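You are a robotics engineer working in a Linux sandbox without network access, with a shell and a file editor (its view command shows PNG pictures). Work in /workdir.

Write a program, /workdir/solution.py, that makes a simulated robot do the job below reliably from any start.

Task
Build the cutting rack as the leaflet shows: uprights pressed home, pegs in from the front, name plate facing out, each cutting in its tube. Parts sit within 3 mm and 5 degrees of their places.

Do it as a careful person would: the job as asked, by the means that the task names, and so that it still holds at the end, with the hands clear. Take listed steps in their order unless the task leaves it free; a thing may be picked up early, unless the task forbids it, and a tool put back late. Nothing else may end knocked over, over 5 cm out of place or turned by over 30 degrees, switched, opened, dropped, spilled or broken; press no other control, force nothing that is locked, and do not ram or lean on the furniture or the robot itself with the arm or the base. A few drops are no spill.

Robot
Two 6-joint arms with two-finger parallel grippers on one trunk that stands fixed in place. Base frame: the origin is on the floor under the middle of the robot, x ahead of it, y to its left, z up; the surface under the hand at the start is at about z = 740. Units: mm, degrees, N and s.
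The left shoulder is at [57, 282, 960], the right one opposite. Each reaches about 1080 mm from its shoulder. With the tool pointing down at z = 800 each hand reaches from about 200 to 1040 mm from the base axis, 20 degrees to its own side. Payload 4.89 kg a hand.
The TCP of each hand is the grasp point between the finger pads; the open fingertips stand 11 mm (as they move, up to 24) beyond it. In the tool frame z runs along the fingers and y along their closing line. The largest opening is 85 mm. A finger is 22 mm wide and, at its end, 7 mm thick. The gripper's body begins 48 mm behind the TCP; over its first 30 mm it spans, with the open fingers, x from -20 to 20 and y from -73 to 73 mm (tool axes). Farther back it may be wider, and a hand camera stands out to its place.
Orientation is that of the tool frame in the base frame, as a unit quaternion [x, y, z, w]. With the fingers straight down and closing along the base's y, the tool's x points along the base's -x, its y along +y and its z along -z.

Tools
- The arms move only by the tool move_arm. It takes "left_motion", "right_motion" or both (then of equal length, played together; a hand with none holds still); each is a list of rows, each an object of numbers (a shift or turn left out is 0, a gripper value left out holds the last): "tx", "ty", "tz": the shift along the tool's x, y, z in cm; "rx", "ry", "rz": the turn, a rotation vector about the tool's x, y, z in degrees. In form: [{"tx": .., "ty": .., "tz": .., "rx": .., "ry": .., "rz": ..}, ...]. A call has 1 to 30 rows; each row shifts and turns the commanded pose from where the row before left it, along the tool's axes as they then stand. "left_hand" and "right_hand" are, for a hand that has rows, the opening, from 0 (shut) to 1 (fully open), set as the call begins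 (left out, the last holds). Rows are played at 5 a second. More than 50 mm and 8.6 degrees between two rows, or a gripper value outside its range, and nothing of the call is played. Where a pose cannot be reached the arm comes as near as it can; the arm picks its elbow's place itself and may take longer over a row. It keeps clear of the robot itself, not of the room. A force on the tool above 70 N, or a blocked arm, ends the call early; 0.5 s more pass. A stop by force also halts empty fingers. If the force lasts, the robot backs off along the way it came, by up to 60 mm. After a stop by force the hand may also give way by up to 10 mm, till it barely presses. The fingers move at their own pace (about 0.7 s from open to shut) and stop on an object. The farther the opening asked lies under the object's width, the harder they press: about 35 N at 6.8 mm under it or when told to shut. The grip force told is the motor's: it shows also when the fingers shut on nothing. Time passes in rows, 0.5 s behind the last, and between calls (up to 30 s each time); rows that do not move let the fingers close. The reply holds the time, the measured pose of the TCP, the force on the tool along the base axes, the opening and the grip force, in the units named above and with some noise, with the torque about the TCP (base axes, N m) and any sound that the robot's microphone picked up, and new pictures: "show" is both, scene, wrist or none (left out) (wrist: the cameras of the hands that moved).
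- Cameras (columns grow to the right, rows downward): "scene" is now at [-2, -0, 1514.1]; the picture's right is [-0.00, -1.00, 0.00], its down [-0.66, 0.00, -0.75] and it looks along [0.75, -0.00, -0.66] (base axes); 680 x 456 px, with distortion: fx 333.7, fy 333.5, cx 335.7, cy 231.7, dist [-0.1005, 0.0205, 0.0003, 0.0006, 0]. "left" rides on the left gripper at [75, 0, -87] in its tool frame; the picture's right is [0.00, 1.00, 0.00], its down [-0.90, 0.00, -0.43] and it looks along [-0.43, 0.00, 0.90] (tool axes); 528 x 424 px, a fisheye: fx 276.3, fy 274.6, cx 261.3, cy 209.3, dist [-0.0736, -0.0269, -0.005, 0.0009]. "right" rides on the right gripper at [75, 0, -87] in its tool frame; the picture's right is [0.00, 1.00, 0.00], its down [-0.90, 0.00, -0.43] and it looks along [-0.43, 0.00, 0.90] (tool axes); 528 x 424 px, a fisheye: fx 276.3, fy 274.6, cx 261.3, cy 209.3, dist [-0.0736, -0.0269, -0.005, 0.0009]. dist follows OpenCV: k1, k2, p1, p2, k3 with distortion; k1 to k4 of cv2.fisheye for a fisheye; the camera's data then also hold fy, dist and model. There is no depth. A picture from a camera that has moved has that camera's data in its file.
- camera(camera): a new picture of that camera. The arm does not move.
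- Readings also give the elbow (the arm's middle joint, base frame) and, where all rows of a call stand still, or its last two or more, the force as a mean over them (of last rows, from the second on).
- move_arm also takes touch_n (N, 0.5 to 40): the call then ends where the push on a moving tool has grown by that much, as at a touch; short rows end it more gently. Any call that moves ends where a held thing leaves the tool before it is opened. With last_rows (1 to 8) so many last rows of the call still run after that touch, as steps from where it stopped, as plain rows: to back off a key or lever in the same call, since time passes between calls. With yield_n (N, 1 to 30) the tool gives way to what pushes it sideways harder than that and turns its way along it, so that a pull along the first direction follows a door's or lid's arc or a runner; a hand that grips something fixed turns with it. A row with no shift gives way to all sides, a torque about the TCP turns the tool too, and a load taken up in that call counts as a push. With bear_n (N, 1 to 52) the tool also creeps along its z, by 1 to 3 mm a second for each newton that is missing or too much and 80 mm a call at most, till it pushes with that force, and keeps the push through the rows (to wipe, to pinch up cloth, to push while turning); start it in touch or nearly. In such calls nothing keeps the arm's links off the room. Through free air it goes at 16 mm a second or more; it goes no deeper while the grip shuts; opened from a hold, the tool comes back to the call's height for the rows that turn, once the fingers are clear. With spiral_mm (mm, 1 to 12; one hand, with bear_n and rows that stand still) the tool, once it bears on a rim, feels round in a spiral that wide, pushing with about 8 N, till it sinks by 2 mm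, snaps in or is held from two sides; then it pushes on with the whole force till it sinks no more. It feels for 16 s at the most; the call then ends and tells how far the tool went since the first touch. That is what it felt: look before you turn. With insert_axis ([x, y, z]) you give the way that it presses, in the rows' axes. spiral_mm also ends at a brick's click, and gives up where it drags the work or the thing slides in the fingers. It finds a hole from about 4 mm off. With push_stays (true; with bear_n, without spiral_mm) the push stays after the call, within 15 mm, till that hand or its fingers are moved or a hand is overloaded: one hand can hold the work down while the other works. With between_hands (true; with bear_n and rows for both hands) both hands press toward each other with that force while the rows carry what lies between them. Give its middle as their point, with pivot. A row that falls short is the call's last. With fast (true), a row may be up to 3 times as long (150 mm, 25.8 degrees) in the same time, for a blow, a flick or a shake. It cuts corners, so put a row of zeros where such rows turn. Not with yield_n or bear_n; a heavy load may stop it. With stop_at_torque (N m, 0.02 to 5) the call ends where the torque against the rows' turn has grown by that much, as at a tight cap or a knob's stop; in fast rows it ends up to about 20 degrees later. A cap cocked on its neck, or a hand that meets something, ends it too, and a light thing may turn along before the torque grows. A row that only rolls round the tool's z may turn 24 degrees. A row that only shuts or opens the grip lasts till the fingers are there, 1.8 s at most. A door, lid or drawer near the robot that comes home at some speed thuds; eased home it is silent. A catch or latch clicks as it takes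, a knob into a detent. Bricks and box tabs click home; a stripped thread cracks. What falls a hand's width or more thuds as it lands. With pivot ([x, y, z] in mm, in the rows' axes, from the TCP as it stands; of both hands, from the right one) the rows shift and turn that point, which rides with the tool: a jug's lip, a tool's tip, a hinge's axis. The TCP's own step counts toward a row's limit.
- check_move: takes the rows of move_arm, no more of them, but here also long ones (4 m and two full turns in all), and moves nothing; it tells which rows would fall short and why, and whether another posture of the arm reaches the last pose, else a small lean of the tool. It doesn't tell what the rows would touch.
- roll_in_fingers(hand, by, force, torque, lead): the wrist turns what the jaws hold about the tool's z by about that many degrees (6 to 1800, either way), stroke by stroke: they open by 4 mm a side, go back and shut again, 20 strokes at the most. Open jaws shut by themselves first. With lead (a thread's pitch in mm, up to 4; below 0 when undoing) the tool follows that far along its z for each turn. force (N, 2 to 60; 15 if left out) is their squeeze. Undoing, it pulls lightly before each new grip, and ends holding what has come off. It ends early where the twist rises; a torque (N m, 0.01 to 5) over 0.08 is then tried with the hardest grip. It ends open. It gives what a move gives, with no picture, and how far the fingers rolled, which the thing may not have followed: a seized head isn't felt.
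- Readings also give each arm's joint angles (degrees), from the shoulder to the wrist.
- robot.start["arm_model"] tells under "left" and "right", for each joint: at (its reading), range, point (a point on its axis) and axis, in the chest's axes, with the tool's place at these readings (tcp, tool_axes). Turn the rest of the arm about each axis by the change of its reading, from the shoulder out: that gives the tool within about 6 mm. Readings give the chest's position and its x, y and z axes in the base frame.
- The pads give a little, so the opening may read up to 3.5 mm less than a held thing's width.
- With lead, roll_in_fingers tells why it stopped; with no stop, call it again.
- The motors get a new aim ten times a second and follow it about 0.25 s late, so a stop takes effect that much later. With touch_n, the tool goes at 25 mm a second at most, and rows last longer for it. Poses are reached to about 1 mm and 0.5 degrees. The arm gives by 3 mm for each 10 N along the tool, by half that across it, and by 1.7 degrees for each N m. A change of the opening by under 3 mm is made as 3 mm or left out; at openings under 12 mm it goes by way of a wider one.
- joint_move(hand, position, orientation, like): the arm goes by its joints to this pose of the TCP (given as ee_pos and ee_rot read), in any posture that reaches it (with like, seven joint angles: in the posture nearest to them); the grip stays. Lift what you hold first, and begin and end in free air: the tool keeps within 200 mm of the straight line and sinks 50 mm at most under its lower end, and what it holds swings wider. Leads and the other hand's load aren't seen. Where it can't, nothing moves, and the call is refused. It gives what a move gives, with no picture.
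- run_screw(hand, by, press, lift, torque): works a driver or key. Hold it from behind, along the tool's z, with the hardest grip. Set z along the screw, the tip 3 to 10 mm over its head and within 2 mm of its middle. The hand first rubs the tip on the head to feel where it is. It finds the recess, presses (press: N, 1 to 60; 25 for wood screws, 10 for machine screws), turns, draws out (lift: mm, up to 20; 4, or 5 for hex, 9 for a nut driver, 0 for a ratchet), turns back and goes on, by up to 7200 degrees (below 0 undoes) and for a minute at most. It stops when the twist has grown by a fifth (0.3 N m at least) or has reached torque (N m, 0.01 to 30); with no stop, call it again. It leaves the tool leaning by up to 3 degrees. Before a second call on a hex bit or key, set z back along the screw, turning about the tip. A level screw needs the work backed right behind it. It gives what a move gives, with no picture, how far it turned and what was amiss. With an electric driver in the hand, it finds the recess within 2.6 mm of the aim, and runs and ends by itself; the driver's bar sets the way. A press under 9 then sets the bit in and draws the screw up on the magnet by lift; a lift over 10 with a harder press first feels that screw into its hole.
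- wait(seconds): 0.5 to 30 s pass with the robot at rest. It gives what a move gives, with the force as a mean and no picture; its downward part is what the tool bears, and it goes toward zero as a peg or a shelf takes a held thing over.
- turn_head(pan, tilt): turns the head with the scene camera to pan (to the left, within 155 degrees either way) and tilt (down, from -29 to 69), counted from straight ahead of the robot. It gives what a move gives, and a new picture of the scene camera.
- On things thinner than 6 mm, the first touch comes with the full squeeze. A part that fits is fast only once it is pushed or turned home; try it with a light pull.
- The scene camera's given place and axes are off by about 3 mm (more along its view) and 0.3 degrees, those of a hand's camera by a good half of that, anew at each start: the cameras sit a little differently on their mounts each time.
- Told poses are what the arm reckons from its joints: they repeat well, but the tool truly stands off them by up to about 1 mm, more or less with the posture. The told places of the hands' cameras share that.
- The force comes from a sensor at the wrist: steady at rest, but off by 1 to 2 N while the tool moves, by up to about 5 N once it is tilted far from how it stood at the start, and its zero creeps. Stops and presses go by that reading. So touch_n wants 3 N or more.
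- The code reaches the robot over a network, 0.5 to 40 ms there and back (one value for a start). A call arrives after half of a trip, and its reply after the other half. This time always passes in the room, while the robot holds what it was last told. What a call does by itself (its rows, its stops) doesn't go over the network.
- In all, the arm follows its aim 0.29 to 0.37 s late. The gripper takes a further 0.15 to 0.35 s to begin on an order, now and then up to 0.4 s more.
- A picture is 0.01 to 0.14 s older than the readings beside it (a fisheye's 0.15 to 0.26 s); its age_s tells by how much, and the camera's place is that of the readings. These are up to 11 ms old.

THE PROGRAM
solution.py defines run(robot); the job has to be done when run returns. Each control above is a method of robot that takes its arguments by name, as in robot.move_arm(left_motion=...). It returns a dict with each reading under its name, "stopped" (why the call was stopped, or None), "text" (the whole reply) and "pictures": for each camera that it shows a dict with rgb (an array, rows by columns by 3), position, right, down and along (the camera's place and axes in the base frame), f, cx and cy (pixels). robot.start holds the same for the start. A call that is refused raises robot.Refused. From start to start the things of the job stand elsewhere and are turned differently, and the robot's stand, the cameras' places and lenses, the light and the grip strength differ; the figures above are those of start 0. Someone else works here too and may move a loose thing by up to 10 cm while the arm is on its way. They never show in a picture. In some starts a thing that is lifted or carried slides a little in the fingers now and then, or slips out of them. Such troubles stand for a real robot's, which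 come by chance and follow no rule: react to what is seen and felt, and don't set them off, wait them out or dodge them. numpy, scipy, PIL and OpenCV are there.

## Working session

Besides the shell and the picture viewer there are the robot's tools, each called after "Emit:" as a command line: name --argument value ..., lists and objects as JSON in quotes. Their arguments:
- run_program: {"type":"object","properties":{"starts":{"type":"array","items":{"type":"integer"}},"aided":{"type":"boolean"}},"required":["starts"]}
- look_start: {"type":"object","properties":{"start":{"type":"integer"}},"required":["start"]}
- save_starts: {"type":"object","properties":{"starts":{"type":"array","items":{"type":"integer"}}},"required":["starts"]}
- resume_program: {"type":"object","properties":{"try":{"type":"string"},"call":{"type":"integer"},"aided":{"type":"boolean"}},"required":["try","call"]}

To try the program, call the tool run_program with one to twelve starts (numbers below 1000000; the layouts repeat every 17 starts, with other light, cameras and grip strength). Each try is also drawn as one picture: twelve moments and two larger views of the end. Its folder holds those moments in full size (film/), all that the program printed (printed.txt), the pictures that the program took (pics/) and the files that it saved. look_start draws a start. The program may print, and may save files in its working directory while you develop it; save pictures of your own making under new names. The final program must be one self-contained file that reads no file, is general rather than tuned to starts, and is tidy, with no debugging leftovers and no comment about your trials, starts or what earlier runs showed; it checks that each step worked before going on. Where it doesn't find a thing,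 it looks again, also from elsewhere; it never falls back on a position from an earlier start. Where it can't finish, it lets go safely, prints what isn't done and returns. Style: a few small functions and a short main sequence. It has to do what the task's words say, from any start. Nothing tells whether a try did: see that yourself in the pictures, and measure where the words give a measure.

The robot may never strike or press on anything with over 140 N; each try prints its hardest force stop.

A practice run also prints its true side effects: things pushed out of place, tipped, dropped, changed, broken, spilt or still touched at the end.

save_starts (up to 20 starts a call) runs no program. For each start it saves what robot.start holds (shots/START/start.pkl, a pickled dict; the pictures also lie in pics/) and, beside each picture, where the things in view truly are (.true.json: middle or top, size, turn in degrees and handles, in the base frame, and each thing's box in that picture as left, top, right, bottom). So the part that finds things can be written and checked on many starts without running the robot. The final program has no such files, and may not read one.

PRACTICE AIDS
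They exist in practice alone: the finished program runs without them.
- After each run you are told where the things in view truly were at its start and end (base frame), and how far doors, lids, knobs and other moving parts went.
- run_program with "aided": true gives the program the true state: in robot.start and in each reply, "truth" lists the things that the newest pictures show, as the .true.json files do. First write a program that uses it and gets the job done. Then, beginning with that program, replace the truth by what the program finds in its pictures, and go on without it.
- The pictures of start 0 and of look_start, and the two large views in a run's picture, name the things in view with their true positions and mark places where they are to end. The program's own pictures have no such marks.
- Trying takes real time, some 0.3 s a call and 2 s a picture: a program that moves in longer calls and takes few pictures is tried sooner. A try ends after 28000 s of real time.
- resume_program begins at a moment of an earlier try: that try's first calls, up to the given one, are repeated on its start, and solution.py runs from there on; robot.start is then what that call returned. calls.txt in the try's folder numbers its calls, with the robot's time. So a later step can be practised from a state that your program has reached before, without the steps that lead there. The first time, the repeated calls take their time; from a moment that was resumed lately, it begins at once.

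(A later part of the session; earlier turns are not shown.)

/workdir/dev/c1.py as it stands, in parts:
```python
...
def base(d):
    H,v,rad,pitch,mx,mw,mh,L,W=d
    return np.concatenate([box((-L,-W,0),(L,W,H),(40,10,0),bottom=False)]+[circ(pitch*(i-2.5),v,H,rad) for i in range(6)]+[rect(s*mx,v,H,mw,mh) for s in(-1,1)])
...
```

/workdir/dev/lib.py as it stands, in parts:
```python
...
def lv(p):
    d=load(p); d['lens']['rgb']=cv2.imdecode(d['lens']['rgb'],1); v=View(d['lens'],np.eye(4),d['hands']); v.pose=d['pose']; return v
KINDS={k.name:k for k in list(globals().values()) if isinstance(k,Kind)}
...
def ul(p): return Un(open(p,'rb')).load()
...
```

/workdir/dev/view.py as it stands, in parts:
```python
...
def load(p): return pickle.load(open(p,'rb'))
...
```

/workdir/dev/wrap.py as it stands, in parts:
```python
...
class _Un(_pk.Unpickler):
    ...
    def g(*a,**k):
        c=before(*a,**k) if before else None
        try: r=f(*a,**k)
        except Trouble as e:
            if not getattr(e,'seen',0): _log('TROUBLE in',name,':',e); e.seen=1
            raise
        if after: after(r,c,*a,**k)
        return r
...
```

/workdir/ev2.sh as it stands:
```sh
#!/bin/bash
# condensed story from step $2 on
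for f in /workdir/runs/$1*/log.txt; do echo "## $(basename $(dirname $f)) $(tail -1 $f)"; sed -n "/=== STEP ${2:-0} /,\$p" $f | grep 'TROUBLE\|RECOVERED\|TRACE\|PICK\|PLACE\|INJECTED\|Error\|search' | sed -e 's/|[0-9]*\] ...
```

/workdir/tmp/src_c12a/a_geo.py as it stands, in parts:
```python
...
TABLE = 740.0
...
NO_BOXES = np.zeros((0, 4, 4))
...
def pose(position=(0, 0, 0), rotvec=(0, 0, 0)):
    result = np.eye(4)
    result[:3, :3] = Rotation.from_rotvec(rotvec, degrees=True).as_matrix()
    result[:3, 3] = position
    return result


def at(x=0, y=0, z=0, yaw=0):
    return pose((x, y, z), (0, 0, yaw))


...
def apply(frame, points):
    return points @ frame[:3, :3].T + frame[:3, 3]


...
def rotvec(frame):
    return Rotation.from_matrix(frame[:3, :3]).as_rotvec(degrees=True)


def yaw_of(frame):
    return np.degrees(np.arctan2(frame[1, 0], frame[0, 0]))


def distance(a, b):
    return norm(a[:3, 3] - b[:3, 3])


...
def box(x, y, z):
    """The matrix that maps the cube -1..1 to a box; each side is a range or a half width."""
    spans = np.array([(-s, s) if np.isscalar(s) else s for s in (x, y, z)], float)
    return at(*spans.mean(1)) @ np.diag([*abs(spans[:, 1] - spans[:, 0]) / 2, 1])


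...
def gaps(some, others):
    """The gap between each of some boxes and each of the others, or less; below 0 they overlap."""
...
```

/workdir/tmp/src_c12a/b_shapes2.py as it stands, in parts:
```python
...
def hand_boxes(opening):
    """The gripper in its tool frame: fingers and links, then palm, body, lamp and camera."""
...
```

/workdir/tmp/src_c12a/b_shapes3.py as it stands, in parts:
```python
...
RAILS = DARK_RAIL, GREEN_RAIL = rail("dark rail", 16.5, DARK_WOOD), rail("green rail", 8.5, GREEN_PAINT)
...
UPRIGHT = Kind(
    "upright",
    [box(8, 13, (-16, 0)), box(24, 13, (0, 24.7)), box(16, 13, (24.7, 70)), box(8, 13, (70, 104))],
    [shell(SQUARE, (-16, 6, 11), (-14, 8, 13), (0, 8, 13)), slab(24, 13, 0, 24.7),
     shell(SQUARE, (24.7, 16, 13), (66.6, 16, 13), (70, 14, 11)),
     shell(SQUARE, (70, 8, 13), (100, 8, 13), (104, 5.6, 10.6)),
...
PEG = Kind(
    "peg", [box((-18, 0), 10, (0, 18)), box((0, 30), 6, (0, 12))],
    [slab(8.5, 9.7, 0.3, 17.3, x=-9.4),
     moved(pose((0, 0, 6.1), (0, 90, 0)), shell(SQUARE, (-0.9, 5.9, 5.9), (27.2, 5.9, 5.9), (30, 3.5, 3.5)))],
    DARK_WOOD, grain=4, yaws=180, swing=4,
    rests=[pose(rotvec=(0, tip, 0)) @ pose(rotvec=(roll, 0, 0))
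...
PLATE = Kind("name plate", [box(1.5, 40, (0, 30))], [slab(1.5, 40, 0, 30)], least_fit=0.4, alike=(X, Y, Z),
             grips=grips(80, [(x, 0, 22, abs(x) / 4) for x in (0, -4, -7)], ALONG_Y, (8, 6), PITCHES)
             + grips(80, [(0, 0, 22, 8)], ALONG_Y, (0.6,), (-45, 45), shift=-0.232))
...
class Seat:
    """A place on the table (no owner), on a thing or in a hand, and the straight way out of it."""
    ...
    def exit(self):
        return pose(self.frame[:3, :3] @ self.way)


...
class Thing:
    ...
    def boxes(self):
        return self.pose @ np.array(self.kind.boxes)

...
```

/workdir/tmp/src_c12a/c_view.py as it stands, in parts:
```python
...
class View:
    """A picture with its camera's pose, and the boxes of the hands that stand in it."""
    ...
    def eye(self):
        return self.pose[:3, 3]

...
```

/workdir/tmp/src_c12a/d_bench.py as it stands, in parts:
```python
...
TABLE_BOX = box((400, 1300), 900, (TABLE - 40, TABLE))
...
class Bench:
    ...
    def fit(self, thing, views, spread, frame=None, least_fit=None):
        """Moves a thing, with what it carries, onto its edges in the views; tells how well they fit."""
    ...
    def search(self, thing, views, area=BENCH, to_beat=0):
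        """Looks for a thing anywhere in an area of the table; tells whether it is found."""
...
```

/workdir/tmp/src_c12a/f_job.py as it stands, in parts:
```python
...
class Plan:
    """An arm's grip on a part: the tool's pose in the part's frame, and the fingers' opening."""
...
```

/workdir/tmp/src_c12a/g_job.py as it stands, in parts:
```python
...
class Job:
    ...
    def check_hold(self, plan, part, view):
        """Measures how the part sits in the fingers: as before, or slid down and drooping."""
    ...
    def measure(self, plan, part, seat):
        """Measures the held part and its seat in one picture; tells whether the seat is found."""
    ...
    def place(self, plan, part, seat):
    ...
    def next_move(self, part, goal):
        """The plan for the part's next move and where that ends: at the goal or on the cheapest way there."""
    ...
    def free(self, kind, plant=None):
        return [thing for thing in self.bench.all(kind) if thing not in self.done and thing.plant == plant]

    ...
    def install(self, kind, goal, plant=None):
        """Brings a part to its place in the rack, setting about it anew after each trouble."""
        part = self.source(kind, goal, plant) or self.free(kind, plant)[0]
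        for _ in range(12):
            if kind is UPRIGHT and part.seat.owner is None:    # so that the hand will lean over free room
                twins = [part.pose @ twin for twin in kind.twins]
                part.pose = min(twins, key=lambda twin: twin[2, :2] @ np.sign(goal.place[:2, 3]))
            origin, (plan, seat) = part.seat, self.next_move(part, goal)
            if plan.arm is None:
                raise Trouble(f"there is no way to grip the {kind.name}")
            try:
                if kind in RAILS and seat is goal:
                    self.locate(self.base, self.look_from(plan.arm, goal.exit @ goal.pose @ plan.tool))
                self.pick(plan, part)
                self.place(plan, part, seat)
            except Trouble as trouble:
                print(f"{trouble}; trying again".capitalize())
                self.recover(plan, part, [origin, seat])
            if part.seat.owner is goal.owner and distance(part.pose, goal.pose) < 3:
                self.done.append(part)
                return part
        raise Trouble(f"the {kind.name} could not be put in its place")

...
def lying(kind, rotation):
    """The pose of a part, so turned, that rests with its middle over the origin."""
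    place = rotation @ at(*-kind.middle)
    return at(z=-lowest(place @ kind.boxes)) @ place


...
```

```bash
cd /workdir; ./ev2.sh 067_start274 0 150; for s in 274 265; do echo "#### $s"; sed -n '/=== STEP 4 /,$p' runs/067_start$s/log.txt | grep -v 'search' | cut -c1-170 | awk '/PLACE peg \[8/{p=1} /=== STEP/{p=0} p' | head -90; done
```

```text
## 067_start274 [477|749] END real 713
[47 PICK upright [892.6 264.3 770. ] left cost 0.6 w 26 z [0.0, 0.0, -1.0]
[60 PLACE upright [836.6 182. 764. ]
[80 PICK upright [ 901.2 -275.4 770. ] right cost 0.7 w 26 z [0.0, -0.0, -1.0]
[94 PLACE upright [ 877.2 -166.3 764. ]
[115 PICK dark rail [727.9 11.6 752. ] left cost 2.1 w 52 z [-0.01, -0.17, -0.98]
[128 PLACE dark rail [856.2 7.7 788.7]
[129 TROUBLE in travel : a move ended early: stopped in row 6 (left hand): the held thing left the tool; the commanded pose is now the measured one
[154 TRACE dark rail True [732.3 8.8 756. ] up [-0.0, 0.0, 1.0]
[157 PICK dark rail [732.3 8.8 752. ] left cost 2.1 w 52 z [-0.02, -0.17, -0.98]
[170 PLACE dark rail [856.3 7.6 788.7]
[261 PICK green rail [992.4 -18.9 752. ] right cost 23.6 w 52 z [0.2, 0.18, -0.96]
[274 PLACE green rail [856.9 7.7 834. ]
[275 TROUBLE in travel : a move ended early: stopped in row 8 (right hand): the held thing left the tool; the commanded pose is now the measured one
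[302 TRACE green rail True [1030.2 -45.5 751.7] up [0.01, 0.04, 1.0]
[306 PICK green rail [1030.2 -45.3 747.7] left cost 17.5 w 52 z [0.23, -0.41, -0.88]
[319 PLACE green rail [856. 7.1 834. ]
[373 PICK peg [693. 352.7 740. ] left cost 2.3 w 20 z [0.0, -0.0, -1.0]
[386 PLACE peg [827.8 180.3 842.3]
[401 PICK peg [800.5 462. 740. ] left cost 1.4 w 20 z [0.0, 0.0, -1.0]
[409 search peg False 800.3 462.4 740.0 / 0.00 0.00 30.44
[409 TROUBLE in pick : the peg is not where it was
[426 TRACE peg True [762.1 436.5 749. ] up [-0.0, -0.0, 1.0]
[426 PICK peg [757.2 433. 740. ] left cost 1.3 w 20 z [0.0, -0.0, -1.0]
[439 PLACE peg [676.8 156.6 740. ]
[448 PICK peg [676.8 156.4 740. ] right cost 2.7 w 20 z [0.0, 0.0, -1.0]
[462 PLACE peg [ 870.2 -167.9 842.3]
#### 274
[386|588] PLACE peg [827.8 180.3 842.3]
[389|594]   fit241 v389 peg HELD sup 0.93 d 0.0 -0.3 0.0 / 0.00 0.00 0.02
[389|594]   fit242 v389 peg HELD sup 0.89 d -0.0 -0.3 0.3 / 0.00 0.12 0.01
[389|594]   fit243 v389 peg HELD sup 0.89 d -0.0 -0.0 -1.4 / -0.00 2.09 0.00
[389|594]   fit244 v389 base sup 0.73 d 0.4 -0.5 -0.0 / 0.00 0.00 -0.09  at 852.0 6.5 6.75
[389|594]   fit245 v389 upright sup 0.79 d -0.1 0.1 -0.0 / -0.44 0.15 -0.01
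[390|595]   l move touch_n=12 err [-0.3 -0.4 -0.5] -0.17yaw F [0.9, 0.3, 0.4] T-0.01 20.2 
[391|597]   l move touch_n=4 err [ 0.1  0.6 -0.1] -0.17yaw F [0.6, -0.4, 0.6] T0.01 20.2 
[392|600]   l move touch_n=4 err [ 1.   0.5 -0. ] -0.00yaw F [0.5, -0.1, 0.7] T-0.01 20.2 
[394|601]   fit246 v394 peg HELD sup 0.88 d 0.0 0.1 0.0 / 0.00 -0.00 -0.00
[394|601]   fit247 v394 peg HELD sup 0.76 d -0.0 0.2 -0.9 / -0.00 1.13 0.00
[394|601]   fit248 v394 peg HELD sup 0.78 d -0.0 0.0 0.1 / -0.00 0.22 0.00
[394|601]   fit249 v394 base sup 0.75 d -0.2 0.2 0.0 / 0.00 0.00 -0.00  at 851.8 6.6 6.75
[394|601]   fit250 v394 upright sup 0.78 d -0.4 0.1 -0.0 / -0.01 0.19 -0.14
[395|605]   l move touch_n=4 err [-1.2  0.1 -0.3] -0.00yaw F [-2.2, -0.6, -0.3] T0.01 20.2 
[397|606]   fit251 v397 peg HELD sup 0.74 d 0.0 0.1 0.0 / 0.00 -0.00 -0.00
[397|606]   fit252 v397 peg HELD sup 0.63 d -0.1 -0.0 -1.6 / -0.00 0.89 0.00
[397|606]   fit253 v397 peg HELD sup 0.61 d -0.0 0.0 0.2 / -0.00 0.75 0.00
[397|606]   fit254 v397 base sup 0.80 d 0.3 -0.1 0.0 / 0.00 0.00 0.13  at 852.1 6.5 6.88
[397|606]   fit255 v397 upright sup 0.79 d 0.1 -0.0 -0.0 / 0.02 -0.07 -0.06
[398|607]   l grip 34.0 -> 33.8 0.0 F [-0.2, -0.3, 0.2] 
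[401|611]   fit256 v401 base sup 0.88 d -0.2 -0.1 0.0 / 0.00 0.00 -0.06  at 851.9 6.4 6.83
[401|611]   fit257 v401 peg sup 0.71 d -0.2 0.0 -0.0 / 0.08 0.06 -0.01
#### 265
[310|447] PLACE peg [876.3 178.7 842.3]
[313|454]   fit185 v313 peg HELD sup 0.87 d -0.0 0.0 -0.0 / 0.00 -0.01 -0.01
[313|454]   fit186 v313 peg HELD sup 0.95 d -0.1 0.0 -1.7 / 0.00 2.00 -0.01
[313|454]   fit187 v313 peg HELD sup 0.95 d -0.0 0.0 0.0 / 0.00 0.14 -0.01
[313|454]   fit188 v313 base sup 0.75 d 0.7 -0.4 0.0 / 0.00 0.00 -0.14  at 855.4 4.7 -8.14
[313|454]   fit189 v313 upright sup 0.58 d -0.0 0.1 0.0 / 0.09 0.04 -0.07
[314|455]   l move touch_n=12 err [ 0.1 -0.5 -0.7] -0.04yaw F [0.7, -1.1, -0.2] T0.01 20.1 
[315|457]   l move touch_n=4 err [0.2 0.6 0.2] 0.08yaw F [-0.4, -1.3, -0.3] T-0.02 20.1 
[316|460]   l move touch_n=4 err [-0.4  0.   0.2] -0.00yaw F [-1.1, 1.1, -0.3] T0.07 20.1 
[318|461]   fit190 v318 peg HELD sup 0.83 d -0.0 -0.2 -0.0 / 0.00 -0.01 0.02
[318|461]   fit191 v318 peg HELD sup 0.81 d -0.1 -0.3 -1.2 / 0.00 1.02 0.00
[318|461]   fit192 v318 peg HELD sup 0.87 d -0.0 -0.1 0.4 / -0.00 1.43 -0.01
[318|461]   fit193 v318 base sup 0.75 d 0.0 -0.0 0.0 / 0.00 0.00 0.19  at 855.4 4.6 -7.95
[318|461]   fit194 v318 upright sup 0.69 d -0.1 0.1 0.0 / -0.32 0.18 -0.01
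[319|465]   l move touch_n=4 err [-1.  -0.6  0. ] 0.00yaw F [-0.7, 0.3, -0.7] T0.00 20.1 stopped in row 16 
[321|466]   fit195 v321 peg HELD sup 0.76 d 0.0 0.0 0.0 / -0.00 -0.01 0.00
[321|466]   fit196 v321 peg HELD sup 0.88 d -0.1 -0.0 -1.3 / -0.00 0.97 0.00
[321|466]   fit197 v321 peg HELD sup 0.88 d -0.0 0.0 0.0 / -0.00 0.03 0.00
[321|466]   fit198 v321 base sup 0.91 d -0.2 0.0 0.0 / 0.00 0.00 -0.11  at 855.2 4.7 -8.06
[321|466]   fit199 v321 upright sup 0.77 d 0.1 -0.0 0.0 / 0.18 -0.08 -0.00
[322|468]   l grip 34.0 -> 33.7 0.2 F [0.2, -0.8, -0.7] 
[325|471]   fit200 v325 base sup 0.81 d -0.1 0.1 0.0 / 0.00 0.00 0.03  at 855.1 4.8 -8.03
[325|471]   fit201 v325 peg sup 0.67 d -0.0 -0.4 -0.0 / 0.23 -0.03 0.20
```

```bash
cd /workdir && cat dev/lib.py dev/ed.py; cat runs/066_start274/pics/437_right.json; wc -l src/*.py
```

```text
import sys,glob,pickle,os
sys.path.insert(0,'/workdir/dev')
import view as V
from view import load,save,big,stack
SRC=''.join(open(f).read() for f in sorted(glob.glob(os.environ.get('SRCD','/workdir/src')+'/*.py')))
exec(compile(SRC,'src','exec'))
np.set_printoptions(precision=2,suppress=True,linewidth=170)
def toolpose(c,h):
    T=np.eye(4); T[:3,:3]=Rotation.from_quat(c['read'][h+'_ee_rot']).as_matrix(); T[:3,3]=c['read'][h+'_ee_pos']; return T
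def overlay(view,edges,k=3,im=None,col=(0,255,255)):
    if im is None: im=cv2.resize(view.lens['rgb'],None,fx=k,fy=k,interpolation=cv2.INTER_CUBIC)
    for p in view.project(edges[:,0]): cv2.circle(im,tuple(np.round((p+.5)*k-.5).astype(int)),1,col,-1)
    return im
def crop(im,view,P,k,w,h=None,flip=True):
    h=h or w; u,v=(view.project(np.array(P,float))*k).astype(int); im=np.pad(im,((1500,1500),(1500,1500),(0,0)))[v+1500-h:v+1500+h,u+1500-w:u+1500+w]
    return im[::-1,::-1] if flip else im
def fitdims(model,n,x0,sig,rs=(4,3,2,1.5,1.5)):
    """model(p,i)->view,edges(world),boxes; generic dimension fit"""
    x0=np.array(x0,float); sig=np.array(sig,float); x=np.zeros(len(x0))
    for reach in rs:
        A=[];m=[];s=[]
        for i in range(n):
            v,E,B=model(x0+x*sig,i); idx=np.concatenate([E,np.arange(len(E))[:,None,None]*np.ones((1,1,3))],1)
            sight=unit(v.eye-E[:,0]); f=np.einsum("nij,nj->ni",E[:,2:],sight); sm=(E[:,2]*E[:,3]).sum(1)>.9
            k=np.where(sm,f.prod(1)<0,f.max(1)>.15)&v.shows(E[:,0],grown(B,-1.5))
            if k.sum()==0: continue
            px=v.project(E[k,0]); al=unit(v.project(E[k,0]+.1*E[k,1])-px); ac=al[:,::-1]*(-1,1)
            off=np.linspace(-reach-1.5,reach+1.5,61); mi,st=nearest_edges(off,contrast_across(v,px,al,ac,off,.6),reach)
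            J=[]
            for d in np.eye(len(x))*1e-4:
                v2,E2,_=model(x0+(x+d)*sig,i)
                if len(E2)!=len(E): v2,E2,_=model(x0+(x-d)*sig,i); sg=-1
                else: sg=1
                J.append(sg*((v2.project(E2[k,0])-px)*ac).sum(1)*1e4)
            A.append(np.transpose(J)); m.append(mi); s.append(st)
        A=np.concatenate(A);m=np.concatenate(m);s=np.concatenate(s)
        for _ in range(6):
            w=s**2/(1+(m/(reach/3.5))**2)**2*3
            st=np.linalg.solve(A.T*w@A+np.eye(len(x)),A.T@(w*m)-x); x+=st; m=m-A@st
    print('support',np.mean((abs(m)<.8)&(s>.3)).round(2),len(m))
    return x0+x*sig
def lv(p):
    d=load(p); d['lens']['rgb']=cv2.imdecode(d['lens']['rgb'],1); v=View(d['lens'],np.eye(4),d['hands']); v.pose=d['pose']; return v
KINDS={k.name:k for k in list(globals().values()) if isinstance(k,Kind)}
KINDS['rest']=REST
class Un(pickle.Unpickler):
    def persistent_load(s,i): return KINDS[i[1]] if i[0]=='kind' else globals()[i[1]] if i[0]=='class' else None
def ul(p): return Un(open(p,'rb')).load()
def top(v,area,k=1.0,z=740):
    x,y=np.meshgrid(np.arange(area[1][0],area[0][0],-1/k),np.arange(area[1][1],area[0][1],-1/k),indexing='ij')
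    return v.sample(v.project(np.dstack([x,y,0*x+z]))).clip(0,255).astype(np.uint8)
DEBUG=[]
def sub(f,a,b,n=1):
    f='/workdir/'+f; s=open(f).read(); assert a in s,(f,a); open(f,'w').write(s.replace(a,b) if n==0 else s.replace(a,b,n))
def between(f,a,b,new):
    f='/workdir/'+f; s=open(f).read(); i=s.index(a); j=s.index(b,i) if b else len(s); open(f,'w').write(s[:i]+new+s[j:])
{"position": [775.2, -177.4, 951.5], "right": [-0.1109, 0.9938, 0.0031], "down": [0.8702, 0.0956, 0.4833], "along": [0.48, 0.0563, -0.8754], "f": 276.3, "cx": 261.3, "cy": 209.3, "fy": 274.6, "dist": [-0.0736, -0.0269, -0.005, 0.0009], "model": "fisheye", "age_s": 0.209}  115 src/a_geo.py
   60 src/b_shapes.py
   20 src/b_shapes2.py
  165 src/b_shapes3.py
  261 src/c_view.py
  101 src/d_bench.py
  117 src/e_arm.py
   89 src/f_job.py
  499 src/g_job.py
 1427 total
```

```bash
cd /workdir/dev && export OMP_NUM_THREADS=1 OPENBLAS_NUM_THREADS=1 && cat > rp.py <<'E'
from lib import *
import json
def pic(run,i):
    f=glob.glob(f'/workdir/runs/{run}/pics/{i:03d}_*.json')[0]; j=json.load(open(f)); j['rgb']=cv2.imread(f[:-4]+'png')[...,::-1].copy(); return j,f.split('_')[-1][:-5]
def cam_in_tool(run,side):
    """camera pose in tool frame from a dev run's stored view"""
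    for f in sorted(glob.glob(f'/workdir/runs/{run}/v*.pkl')):
        d=load(f)
        if len(d['hands']):
            v=lv(f); T=d['hands'][-1]@inv(hand_boxes(20)[-2]); return inv(T)@View(v.lens,np.eye(4),NO_BOXES).pose
def replay_view(job,run,i,C,opening):
    p,side=pic(run,i); arm=job.arms[side=='right']
    arm.pose=View(p,np.eye(4),NO_BOXES).pose@inv(C); arm.opening=opening; arm.grip_force=30
    return arm,View(p,arm.mount,arm.pose@hand_boxes(opening)[:-1])
E
cat > t50.py <<'E'
from rp import *
job,_=ul('/workdir/runs/067_start274/ck5.pkl'); C=cam_in_tool('067_start274','right'); run='066_start274'
peg=job.free(PEG)[0]; up=job.done[1]; seat=Seat(up,at(-8,0,78.2),(-38,0,0))
tool=[g[2] for g in PEG.grips if g[0]==0 and g[1]==20 and abs(g[2][2,2]+1)<1e-6 and g[2][0,0]<0][0]
arm=job.arms[1]; peg.seat=Seat(arm,inv(tool)); plan=Plan(0,arm,tool,20,34); h0=inv(tool); s0=seat.pose
for i in (420,423,429,432,437,442,447,453,456,461,464,467,472,475,478,481,485,488):
    arm,v=replay_view(job,run,i,C,20.2); arm.look=lambda:v
    if i==420: job.check_hold(plan,peg,v)
    else: job.measure(plan,peg,seat)
    d=inv(h0)@peg.seat.place; e=inv(s0)@seat.pose; r=inv(seat.pose)@peg.pose
    print(i,'held',d[:3,3],rotvec(d),'seat',e[:3,3],rotvec(e),'rel',r[:3,3])
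E
python3 t50.py
```

```text
420 held [-0.49  0.42 -1.36] [-0.    3.63  0.01] seat [-0. -0.  0.] [0. 0. 0.] rel [-152.79  345.98  -73.68]
423 held [-0.5   0.45 -1.37] [-0.01  3.65  0.  ] seat [0.97 1.22 0.09] [ 0.08  0.11 -0.18] rel [-41.65  -1.89  12.74]
429 held [-0.47  0.53 -1.34] [-0.01  3.65  0.  ] seat [-0.49  1.44  0.03] [ 0.05 -0.18 -0.42] rel [-21.61   0.42  -0.69]
432 held [-0.5   0.52 -1.36] [-0.01  3.67  0.  ] seat [0.45 1.73 0.1 ] [ 0.05  0.11 -0.35] rel [-11.21   0.39  -0.42]
437 held [-0.53  0.77  1.73] [-0.03  5.68  0.02] seat [0.32 1.16 0.14] [ 0.14  0.18 -0.24] rel [-2.08  0.97  2.53]
442 held [-0.54  0.79  1.72] [-0.03  5.68  0.03] seat [0.34 1.11 0.17] [ 0.16  0.27 -0.21] rel [-2.12  1.05  2.57]
447 held [-0.55  0.79  1.71] [-0.04  5.69  0.03] seat [0.28 1.16 0.21] [ 0.18  0.29 -0.18] rel [-2.07  1.02  2.52]
453 held [-0.54  0.65  1.72] [-0.03  5.67 -0.01] seat [0.25 1.14 0.22] [ 0.11  0.22 -0.28] rel [-39.63   1.22   2.25]
456 held [-0.57  0.58  1.68] [-0.04  5.68 -0.03] seat [-0.38  1.07  0.12] [ 0.16 -0.13 -0.15] rel [-37.71  -0.43  12.51]
461 held [-0.59  0.53  1.67] [-0.04  5.68 -0.06] seat [-0.36  0.98  0.13] [ 0.25 -0.24 -0.17] rel [-28.68  -0.06   1.52]
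464 held [-0.61  0.57  1.64] [-0.04  5.7  -0.07] seat [-0.41  1.53  0.12] [ 0.24 -0.29 -0.15] rel [-66.78  -0.59   0.31]
467 held [-0.6   0.51  1.63] [-0.04  5.72 -0.1 ] seat [-0.57  0.79  0.08] [ 0.2  -0.46  0.01] rel [-37.93   0.35  12.13]
472 held [-0.59  0.65  1.63] [-0.05  5.7  -0.11] seat [-0.6   1.47  0.09] [ 0.11 -0.56 -0.  ] rel [-27.05  -0.06   1.46]
475 held [-0.58  0.63  1.64] [-0.06  5.7  -0.13] seat [-0.94  1.26  0.14] [ 0.09 -0.6  -0.16] rel [-22.24   0.29   1.7 ]
478 held [-0.55  0.67  1.65] [-0.06  5.69 -0.13] seat [0.5  1.73 0.33] [ 0.07 -0.07 -0.15] rel [-20.07   0.05   1.6 ]
481 held [-0.55  0.7   1.65] [-0.07  5.68 -0.13] seat [0.44 1.55 0.45] [ 0.05  0.08 -0.32] rel [-20.01   0.21   1.43]
485 held [-0.53  0.71  1.66] [-0.07  5.67 -0.14] seat [0.42 1.77 0.48] [-0.08  0.02 -0.32] rel [-19.98  -0.01   1.42]
488 held [-0.54  0.6   1.63] [-0.07  5.68 -0.17] seat [-0.28  1.4   0.47] [ 0.01 -0.03 -0.39] rel [-57.13  -0.2    0.08]
```

```bash
cd /workdir/dev && cat > t51.py <<'E'
import glob,re,sys,numpy as np
np.set_printoptions(precision=2,suppress=True,linewidth=170)
kind=sys.argv[1]; R=[]
for f in sorted(glob.glob('/workdir/runs/0[4-9][0-9]_*/log.txt')):
    by={}
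    for l in open(f):
        m=re.search(r'fit(\d+) v(\d+) '+kind+r' HELD sup (\S+) d (.*)',l)
        if m: by.setdefault(int(m[2]),[]).append([int(m[1]),float(m[3]),*map(float,m[4].replace('/','').split()[:6])])
    for v,r in by.items():
        if len(r)==3:
            r=np.array(r); R.append((f.split('/')[3],v,int(r[0,0]),r[0,1],r[1:,1].max(),r[1:,4].sum(),r[1:,6].sum()))
A=np.array([r[3:] for r in R]); acc=A[:,1]>=A[:,0]+.08
print(len(A),'accepted',acc.sum(),'steady sup pct',np.percentile(A[:,0],[1,5,25,50,75]))
print('dz',np.percentile(A[:,2],[1,5,25,50,75,95,99]),'pitch',np.percentile(A[:,3],[1,5,25,50,75,95,99]))
for r,a in zip(R,acc):
    if a and (abs(r[5])>float(sys.argv[2]) or abs(r[6])>float(sys.argv[3]) or r[3]<.6): print(r[:3],np.array(r[3:]))
E
python3 t51.py peg 2.2 4
```

```text
482 accepted 94 steady sup pct [0.51 0.68 0.82 0.87 0.93]
dz [-2.2  -1.6  -0.8  -0.3   0.2   1.2   2.52] pitch [-2.14 -1.3  -0.01  0.78  2.07  3.78  4.82]
('042_start105', 337, 212) [0.49 0.8  1.4  2.32]
('045_start204', 347, 231) [0.39 0.84 2.6  0.83]
('055_start213', 372, 227) [0.29 0.84 1.4  1.14]
('055_start214', 301, 170) [ 0.4   0.84 -2.3   2.57]
('055_start217', 359, 212) [ 0.74  0.82 -1.6   4.03]
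('055_start218', 311, 196) [ 0.75  0.84 -2.7   3.33]
('055_start219', 310, 201) [ 0.82  0.94 -0.2   5.1 ]
('057_start228', 309, 203) [0.65 0.84 2.6  2.51]
('057_start228', 343, 230) [0.55 0.84 1.6  0.3 ]
('058_start223', 353, 51) [ 0.52  0.9   3.   -3.82]
('060_start240', 319, 218) [ 0.58  0.74  0.8  -0.99]
('064_start253', 340, 222) [0.42 0.89 1.9  1.28]
('067_start272', 340, 222) [0.66 0.9  2.5  0.52]
```

```bash
cd /workdir/dev && cat >> t51.py <<'E'
g=A[:,1]-A[:,0]; print('gain hist',np.histogram(g,[-1,0,.04,.08,.12,.16,.2,.25,.3,1])[0])
E
for k in peg 'name plate' cutting tube upright 'dark rail' 'green rail'; do echo "== $k"; python3 t51.py "$k" 3 5 | awk 'NR<=2 || /gain/ {print; next} c++<6'; done
```

```text
== peg
482 accepted 94 steady sup pct [0.51 0.68 0.82 0.87 0.93]
dz [-2.2  -1.6  -0.8  -0.3   0.2   1.2   2.52] pitch [-2.14 -1.3  -0.01  0.78  2.07  3.78  4.82]
('042_start105', 337, 212) [0.49 0.8  1.4  2.32]
('045_start204', 347, 231) [0.39 0.84 2.6  0.83]
('055_start213', 372, 227) [0.29 0.84 1.4  1.14]
('055_start214', 301, 170) [ 0.4   0.84 -2.3   2.57]
('055_start219', 310, 201) [ 0.82  0.94 -0.2   5.1 ]
('057_start228', 343, 230) [0.55 0.84 1.6  0.3 ]
gain hist [133 179  87  30  16  13   7   6  11]
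== name plate
162 accepted 29 steady sup pct [0.46 0.61 0.86 0.92 0.96]
dz [-1.   -0.89 -0.37 -0.1   0.28  2.2   2.87] pitch [-0.5  -0.35 -0.04  0.05  0.27  0.71  0.96]
('044_start102', 114, 35) [ 0.24  0.95 -3.1  -0.05]
('055_start214', 402, 230) [ 0.47  0.88  3.9  -0.13]
('057_start221', 429, 275) [0.57 0.88 0.8  0.23]
('060_start244', 536, 359) [0.45 0.84 1.8  0.82]
('064_start248', 410, 268) [ 0.51  0.94  3.6  -0.03]
('064_start248', 415, 272) [0.58 0.68 1.4  0.05]
gain hist [42 76 18  6  5  3  1  2  9]
== cutting
1277 accepted 431 steady sup pct [0.45 0.55 0.67 0.74 0.81]
dz [-2.72 -2.   -0.9  -0.3   0.2   1.    1.6 ] pitch [-0.1  -0.06 -0.01  0.02  0.04  0.08  0.12]
('045_start204', 605, 411) [0.52 0.73 1.6  0.03]
('045_start204', 639, 435) [ 0.55  0.79  1.   -0.02]
('045_start205', 595, 364) [ 0.57  0.84 -1.5  -0.01]
('045_start205', 724, 442) [ 0.57  0.75 -1.8   0.02]
('045_start205', 754, 461) [ 0.57  0.9  -1.4   0.09]
('045_start206', 551, 345) [ 0.57  0.79 -0.9  -0.04]
gain hist [328 364 175 143  94  65  58  29  21]
== tube
784 accepted 17 steady sup pct [0.79 0.88 0.94 0.98 0.98]
dz [-0.7  -0.58 -0.3  -0.1   0.1   0.4   0.6 ] pitch [-0.04 -0.04 -0.02  0.    0.    0.02  0.04]
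('060_start240', 473, 315) [ 0.71  0.98  7.3  -0.01]
gain hist [ 63 660  46   3   4   4   1   3   0]
== upright
446 accepted 29 steady sup pct [0.53 0.64 0.83 0.89 0.93]
dz [-1.2  -0.8  -0.3  -0.1   0.2   0.7   2.28] pitch [-1.7  -0.36 -0.08  0.06  0.18  0.41  0.67]
('040_start102', 94, 25) [0.31 0.47 0.   0.  ]
('040_start103', 66, 15) [ 0.65  0.76  7.1  -0.35]
('040_start105', 266, 32) [ 0.59  0.68  3.1  -1.86]
('040_start105', 277, 44) [ 0.53  0.71 -1.2  -1.22]
('040_start106', 106, 27) [ 0.48  0.57  2.6  -1.69]
('040_start106', 118, 39) [ 0.51  0.64 -1.3  -1.88]
gain hist [ 54 327  39  12   7   4   3   0   0]
== dark rail
1448 accepted 68 steady sup pct [0.76 0.83 0.89 0.92 0.95]
dz [-0.9 -0.6 -0.2 -0.1  0.1  0.3  0.6] pitch [-1.08 -0.45 -0.11  0.    0.12  0.54  0.86]
('045_start211', 144, 52) [ 0.32  0.83  3.2  -0.08]
('055_start218', 140, 55) [0.59 0.88 5.9  0.06]
('057_start221', 132, 48) [ 0.54  0.94  3.5  -0.84]
('057_start223', 132, 48) [ 0.22  0.88  6.6  -1.94]
('067_start272', 131, 48) [ 0.59  0.86  2.4  -0.75]
gain hist [347 913 129  32  12   5   4   3   3]
== green rail
855 accepted 54 steady sup pct [0.38 0.84 0.94 0.97 0.98]
dz [-1.1  -0.8  -0.3  -0.1   0.    0.2   0.45] pitch [-1.09 -0.57 -0.07  0.02  0.11  0.48  2.95]
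('040_start102', 369, 187) [0.57 0.98 0.2  1.42]
('040_start106', 751, 345) [ 0.23  0.97  5.7  -0.43]
('045_start204', 240, 139) [ 0.42  0.85 -1.9   1.14]
('057_start222', 239, 150) [ 0.43  0.97 -2.    8.96]
('057_start231', 251, 154) [ 0.4   0.89 -1.7   0.23]
('060_start244', 257, 151) [0.55 0.98 0.   1.52]
gain hist [ 85 683  38  10   5   5   3   5  21]
```

```bash
cd /workdir/dev && export OMP_NUM_THREADS=1 OPENBLAS_NUM_THREADS=1 && cat > cov.py <<'E'
# coverage of grips for fallen parts: cov.py kindname n [seed]
from lib import *
import time
kind=KINDS[sys.argv[1]]; n=int(sys.argv[2]); seed=int(sys.argv[3]) if len(sys.argv)>3 else 0
only=eval(os.environ.get('ONLY','None'))
runs=sorted(glob.glob('/workdir/runs/064_*')); runs=[r for r in runs if '257' not in r]
steps={'upright':(0,1),'peg':(4,5),'name plate':(6,),'dark rail':(2,),'green rail':(3,)}[kind.name]
def case(i):
    rng=np.random.default_rng(i)
    while 1:
        step=rng.choice(steps); run=rng.choice(runs); job,_=ul(f'{run}/ck{step}.pkl'); base=job.base
        goal={0:lambda:Seat(base,at(5,175,24),(0,0,28)),1:lambda:Seat(base,at(5,-175,24),(0,0,28)),2:lambda:Seat(base,at(5,0,48.7),(0,0,90)),3:lambda:Seat(base,at(5,0,94),(0,0,45)),
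              4:lambda:Seat(job.done[0],at(-8,0,78.2),(-38,0,0)),5:lambda:Seat(job.done[1],at(-8,0,78.2),(-38,0,0)),6:lambda:Seat(base,at(-32.5,0,24),(0,0,20))}[step]()
        part=min(job.free(kind),key=lambda p:distance(p.pose,goal.pose)); a=part.pose[:2,3]; b=(goal.exit@goal.pose)[:2,3]
        solid=np.array([TABLE_BOX,*job.bench.boxes(without=[part])])
        rests=list(kind.rests) or ([pose(rotvec=(0,s,0)) for s in (90,-90)] if kind is PLATE else [at()])
        for _ in range(30):
            xy=a+(b-a)*rng.random()+rng.normal(size=2)*25
            r=rng.integers(len(rests)); P=at(*xy,TABLE,rng.uniform(0,360) if kind not in RAILS else rng.normal()*6+yaw_of(base.pose))@lying(kind,rests[r])
            z=next(z for z in range(150,-2,-1) if z<0 or gaps(at(z=z-1)@P@kind.boxes,solid).min()<-.01); P=at(z=max(z,0))@P
            c=apply(P,kind.middle); foot=at(c[0],c[1],TABLE+max(z,0))@(box(4,4,1.5) if kind not in RAILS else box(4,110,1.5))
            if gaps(foot[None],solid).min()<0 and z<110:
                part.seat=Seat(None,P); return job,part,goal,r,run
if __name__=='__main__':
  bad=0
  for i in (only or range(seed,seed+n)):
    job,part,goal,r,run=case(i); t=time.time()
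    if kind is UPRIGHT: part.pose=min([part.pose@tw for tw in kind.twins],key=lambda tw:tw[2,:2]@np.sign(goal.place[:2,3]))
    plan,seat=job.next_move(part,goal); q=inv(job.base.pose)@part.pose
    if not plan.arm or only:
        bad+=not plan.arm; ax=q[:3,np.argmin(kind.levers)]
        print(i,run[-3:],'rest',r,'at',apply(q,kind.middle).round(0),'axis',ax.round(1),f'{time.time()-t:.0f}s',plan.arm and f'cost {plan.cost:.0f} w {plan.width}',flush=True)
  print('no plan',bad,'of',len(only) if only else n)
E
(timeout 560 python3 cov.py peg 60 0 > ../tmp/cov1.txt &  timeout 560 python3 cov.py 'name plate' 60 0 > ../tmp/cov2.txt; timeout 300 python3 cov.py upright 40 0 > ../tmp/cov3.txt; wait); cat ../tmp/cov[123].txt
```

```text
0 253 rest 2 at [ -56. -114.    9.] axis [-0.2 -1.  -0.1] 3s None
6 251 rest 2 at [-164.  270.    9.] axis [-0.5  0.8 -0.1] 2s None
10 263 rest 4 at [-150.  336.    9.] axis [ 0.6  0.8 -0.1] 2s None
30 248 rest 3 at [-112.  269.   38.] axis [-0.7 -0.6 -0.2] 2s None
2 261 rest 0 at [-101. -175.    2.] axis [ 0.9 -0.5  0. ] 0s None
5 253 rest 0 at [-114. -147.    2.] axis [0.2 1.  0. ] 0s None
6 250 rest 1 at [ -84. -350.    2.] axis [ 0.7 -0.7  0. ] 0s None
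7 263 rest 1 at [-79. -12.   2.] axis [ 0.7 -0.7  0. ] 0s None
8 253 rest 0 at [-136. -128.    2.] axis [0.3 0.9 0. ] 0s None
11 247 rest 1 at [-15. -32. 105.] axis [ 0.8 -0.7  0. ] 0s None
14 247 rest 1 at [ -34. -357.    2.] axis [ 0.8 -0.6  0. ] 0s None
15 263 rest 1 at [ -82. -101.    2.] axis [ 0.5 -0.9  0. ] 0s None
16 251 rest 1 at [ -17. -133.  104.] axis [ 1.  -0.3  0. ] 0s None
17 254 rest 1 at [-124. -363.   22.] axis [-1.   0.2  0. ] 0s None
18 261 rest 1 at [-102. -152.    2.] axis [-0.7  0.7  0. ] 0s None
20 261 rest 1 at [ -79. -153.    2.] axis [-0.5  0.9  0. ] 0s None
21 249 rest 0 at [-25.  -5. 105.] axis [0.3 1.  0. ] 0s None
26 261 rest 1 at [ -97. -180.    2.] axis [-0.9  0.4  0. ] 0s None
28 253 rest 0 at [ -1.  -4. 105.] axis [0.3 1.  0. ] 0s None
30 247 rest 1 at [-13. -92. 105.] axis [-0.6  0.8  0. ] 0s None
31 252 rest 0 at [-100. -185.    2.] axis [-0.2  1.   0. ] 0s None
32 261 rest 0 at [ -92. -147.    2.] axis [ 0.9 -0.4  0. ] 0s None
33 261 rest 0 at [ -77. -164.    2.] axis [ 0.5 -0.8  0. ] 0s None
36 250 rest 0 at [ -72. -101.    2.] axis [-0.1  1.   0. ] 0s None
38 248 rest 0 at [ -45. -353.    2.] axis [ 0.9 -0.3  0. ] 0s None
39 263 rest 0 at [-101. -319.    2.] axis [0.9 0.4 0. ] 0s None
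42 245 rest 0 at [ -71. -163.    2.] axis [0.1 1.  0. ] 0s None
43 251 rest 1 at [-87. -18.   7.] axis [1.  0.1 0. ] 0s None
45 263 rest 1 at [ -66. -176.    2.] axis [ 0.1 -1.   0. ] 0s None
46 251 rest 0 at [-102. -365.   22.] axis [-1.  -0.1  0. ] 0s None
47 247 rest 1 at [ -63. -161.    2.] axis [0.1 1.  0. ] 0s None
49 245 rest 0 at [-138. -433.   22.] axis [-0.7  0.7  0. ] 0s None
50 254 rest 1 at [ -85. -169.    2.] axis [-1.  0.  0.] 0s None
51 250 rest 0 at [-10. -21. 105.] axis [0.8 0.6 0. ] 0s None
52 263 rest 0 at [-17. -10. 105.] axis [-0.5  0.9  0. ] 0s None
53 254 rest 0 at [-116. -316.   32.] axis [-0.5  0.8  0. ] 0s None
55 263 rest 1 at [  3. -57. 105.] axis [ 1.  -0.1  0. ] 0s None
56 250 rest 1 at [ -74. -372.    2.] axis [ 0.3 -1.   0. ] 0s None
57 245 rest 1 at [ 14.  30. 104.] axis [ 0.7 -0.7  0. ] 0s None
no plan 35 of 60
28 261 rest 0 at [  83. -294.   51.] axis [-0.3  0.9 -0.2] 0s None
no plan 1 of 40
```

```bash
cd /workdir && for f in runs/0[3-9][0-9]_*/printed.txt; do d=$(dirname $f); if ! grep -q 'INJECTED' $d/log.txt 2>/dev/null; then grep -H 'left the tool\|not in the fingers\|moved in the fingers\|does not come up' $f | sed -e 's/runs\///' -e 's/\/printed.txt//' -e 's/A move ended early: stopped in row//' -e 's/; the comm.*//' -e 's/; trying again//' ; fi; done | sort | uniq -c | awk '{$1=$1};1' | cut -c1-100; grep -h -B2 'left the tool' runs/0[4-9][0-9]_*/log.txt | grep -o 'P[LI][AC][CK]E* [a-z ]*' | sort | uniq -c
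```

```text
1 031_start119:The green rail does not come up with the hand
1 031_start128:The green rail is not in the fingers
1 031_start135: 7 (right hand): the held thing left the tool
1 032_start128:The green rail has moved in the fingers
1 042_start103:The dark rail is not in the fingers
1 045_start205: 4 (right hand): the held thing left the tool
1 053_start13:the cutting is not in the fingers
1 053_start204:the cutting is not in the fingers
3 053_start208:the cutting is not in the fingers
2 053_start212:the cutting is not in the fingers
1 053_start27:the cutting is not in the fingers
1 055_start214: 6 (right hand): the held thing left the tool
1 055_start216:The upright has moved in the fingers
1 055_start216:The upright is not in the fingers
1 055_start220:The tube has moved in the fingers
1 057_start222:The green rail does not come up with the hand
1 057_start230:The upright does not come up with the hand
1 059_start234:The cutting is not in the fingers
1 059_start234:The tube does not come up with the hand
1 059_start234:The upright does not come up with the hand
1 059_start240:The cutting is not in the fingers
1 059_start244:The tube does not come up with the hand
2 060_start244:The green rail does not come up with the hand
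1 060_start244:The green rail has moved in the fingers
1 062_start244:Giving up: the green rail has moved in the fingers. Not in place: 1 x green rail, 2 x
1 064_start248:The green rail does not come up with the hand
1 064_start250:The cutting is not in the fingers
1 064_start251:The cutting is not in the fingers
1 064_start257:The green rail is not in the fingers
1 064_start261:The cutting is not in the fingers
1 064_start263:The green rail is not in the fingers
1 064_start263:The tube does not come up with the hand
1 064_start263:The upright does not come up with the hand
2 066_start265:The cutting is not in the fingers
1 066_start268:The cutting is not in the fingers
1 066_start272:The dark rail is not in the fingers
2 066_start273:The cutting is not in the fingers
1 066_start274: 14 (right hand): the held thing left the tool
1 067_start274: 6 (left hand): the held thing left the tool
1 067_start274: 8 (right hand): the held thing left the tool
      1 PLACE dark rail 
      2 PLACE green rail 
      1 PLACE name plate 
      1 PLACE upright 
```

```bash
cd /workdir && grep -l 'PLACE name plate' runs/0[4-9][0-9]_*/log.txt | while read f; do grep -A12 -B1 'left the tool' $f | grep -q 'name plate' && echo $f; done; ./ev2.sh 055_start214 6 150 | head -12; ./ev2.sh 045_start205 0 150 | grep -B2 -A5 'left the'; grep -l 'INJECTED DROP name' runs/*/log.txt | while read f; do echo $f; grep -A400 'INJECTED DROP name' $f | grep 'TRACE\|PICK\|TROUBLE\|PLACE\|STEP' | head -9 | cut -c1-150; done
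```

```text
runs/055_start214/log.txt
## 055_start214 [778|1269] END real 1303
[345 PICK name plate [ 711.8 -427.9 752. ] right cost 3.6 w 80 z [0.17, 0.01, -0.98]
[359 PLACE name plate [821.8 9.1 764. ]
[360 TROUBLE in travel : a move ended early: stopped in row 6 (right hand): the held thing left the tool; the commanded pose is now the measured one
[385 TRACE name plate True [ 711.3 -430. 771.5] up [-0.0, -0.1, 0.99]
[385 PICK name plate [ 711.5 -431.6 756.6] right cost 3.8 w 80 z [0.18, -0.09, -0.98]
[398 PLACE name plate [821.8 8.9 764. ]
[411 PICK tube [839.9 265.5 748. ] left cost 3.3 w 25 z [0.0, -0.0, -1.0]
[425 PLACE tube [877.2 133.5 747.2]
[437 PICK tube [784.6 265.1 748. ] left cost 3.2 w 25 z [0.17, 0.0, -0.98]
[450 PLACE tube [870.3 82.2 747.6]
[462 PICK tube [729.7 265.7 748. ] left cost 3.5 w 25 z [0.17, -0.0, -0.98]
[194 PICK green rail [977.3 15.7 752. ] right cost 14.5 w 52 z [0.17, 0.33, -0.93]
[207 PLACE green rail [815.4 60.8 834. ]
[208 TROUBLE in travel : a move ended early: stopped in row 4 (right hand): the held thing left the tool; the commanded pose is now the measured one
[228 TRACE green rail True [980.7 10.5 756. ] up [-0.0, -0.0, 1.0]
[232 PICK green rail [980.7 10.5 752. ] right cost 15.0 w 52 z [0.17, 0.33, -0.93]
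[245 PLACE green rail [815.9 60.9 834. ]
[298 PICK peg [748. 397.1 740. ] left cost 3.9 w 48 z [0.0, 0.0, -1.0]
[312 PLACE peg [640.1 -93.2 740. ]
runs/028_start111/log.txt
[283|477] === STEP 7 tube (resume call 283) real 487
runs/028_start113/log.txt
[259|398] === STEP 7 tube (resume call 259) real 435
runs/028_start114/log.txt
[259|408] === STEP 7 tube (resume call 259) real 447
runs/028_start116/log.txt
[381|675] === STEP 7 tube (resume call 381) real 688
runs/039_start113/log.txt
[735|1421] TROUBLE in place : a move ended early: injected drop
[758|1450]   TRACE name plate False [ 0.  0. 15.] up [0.0, 0.0, 1.0]
[773|1469]   TRACE name plate False [ 0.  0. 15.] up [0.0, 0.0, 1.0]
[790|1505]   TRACE name plate False [ 0.  0. 15.] up [0.0, 0.0, 1.0]
[805|1527]   TRACE name plate False [ 0.  0. 15.] up [0.0, 0.0, 1.0]
[820|1548]   TRACE name plate True [ 800.9 -612.3  755. ] up [-0.0, 0.0, 1.0]
[820|1548] PICK name plate  [ 800.9 -612.3  740. ] right cost 3.4 w 80 o 85 at [-7.9  0.  26.9] z [0.16, 0.07, -0.98] yaw 23 spare 193
[833|1569] PLACE name plate [812.9 -63.4 764. ]
[845|1588] === STEP 7 tube (resume call 845) real 1352
runs/039_start114/log.txt
[674|1062] TROUBLE in place : a move ended early: injected drop
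[679|1068] PICK name plate  [ 692.5 -363.4  752. ] right cost 3.5 w 80 o 85 at [-7.9  0.  26.9] z [0.17, 0.04, -0.98] yaw 11 spare 335
[692|1083] PLACE name plate [785.5  38.4 764. ]
[712|1118] === STEP 7 tube (resume call 712) real 899
runs/039_start116/log.txt
[481|749] TROUBLE in place : a move ended early: injected drop
[509|810]   TRACE name plate True [670.   71.1 755. ] up [-0.0, 0.0, 1.0]
[509|810] PICK name plate  [670.   71.1 740. ] left cost 3.1 w 80 o 85 at [-7.9  0.  26.9] z [0.17, 0.01, -0.98] yaw 2 spare 259
[522|832] PLACE name plate [699.3 108.3 764. ]
[534|846] === STEP 7 tube (resume call 534) real 752
runs/042_start105/log.txt
[388|567] TROUBLE in place : a move ended early: injected drop
[413|608]   TRACE name plate False [ 0.  0. 15.] up [0.0, 0.0, 1.0]
[428|629]   TRACE name plate False [ 0.  0. 15.] up [0.0, 0.0, 1.0]
[446|670]   TRACE name plate False [ 0.  0. 15.] up [0.0, 0.0, 1.0]
[462|698]   TRACE name plate False [ 0.  0. 15.] up [0.0, 0.0, 1.0]
[480|742]   TRACE name plate False [ 0.  0. 15.] up [0.0, 0.0, 1.0]
[496|769]   TRACE name plate False [ 0.  0. 15.] up [0.0, 0.0, 1.0]
[511|790]   TRACE name plate False [ 0.  0. 15.] up [0.0, 0.0, 1.0]
[527|814]   TRACE name plate False [ 0.  0. 15.] up [0.0, 0.0, 1.0]
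runs/042_start107/log.txt
[358|492] TROUBLE in place : a move ended early: injected drop
[363|500] === STEP 7 tube (resume call 363) real 447
runs/042_start108/log.txt
[353|496] TROUBLE in place : a move ended early: injected drop
[359|510] === STEP 7 tube (resume call 359) real 431
runs/043_start105/log.txt
[388|567] TROUBLE in place : a move ended early: injected drop
[398|591] PICK name plate  [ 700.6 -432.9  752. ] right cost 3.3 w 80 o 85 at [-7.9  0.  26.9] z [0.17, -0.02, -0.98] yaw -6 spare 329
[408|602] TROUBLE in pick : the name plate is not between the fingers
[433|640]   TRACE name plate False [ 0.  0. 15.] up [0.0, 0.0, 1.0]
[448|659]   TRACE name plate False [ 0.  0. 15.] up [0.0, 0.0, 1.0]
[463|680]   TRACE name plate False [ 0.  0. 15.] up [0.0, 0.0, 1.0]
[478|700]   TRACE name plate False [ 0.  0. 15.] up [0.0, 0.0, 1.0]
[493|723]   TRACE name plate False [ 0.  0. 15.] up [0.0, 0.0, 1.0]
[511|764]   TRACE name plate True [ 655.1 -149.4  741.5] up [1.0, -0.0, 0.0]
runs/044_start102/log.txt
[65|125] TROUBLE in place : a move ended early: injected drop
[85|147]   TRACE name plate True [ 671.7 -285.2  741.5] up [1.0, 0.0, 0.0]
[85|147] PICK name plate  [ 685.7 -279.8  741.5] right cost 24.7 w 80 o 85 at [16.2 -0.  23.4] z [0.66, 0.25, -0.71] yaw -159 spare 441
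[98|172] PLACE name plate [ 726.5 -381.8  752. ]
[118|214] PICK name plate  [ 728.6 -381.3  752.2] right cost 2.7 w 80 o 85 at [ 0. -0. 27.] z [-0.0, -0.0, -1.0] yaw -5 spare 247
[131|230] PLACE name plate [813.9  57.3 764. ]
```

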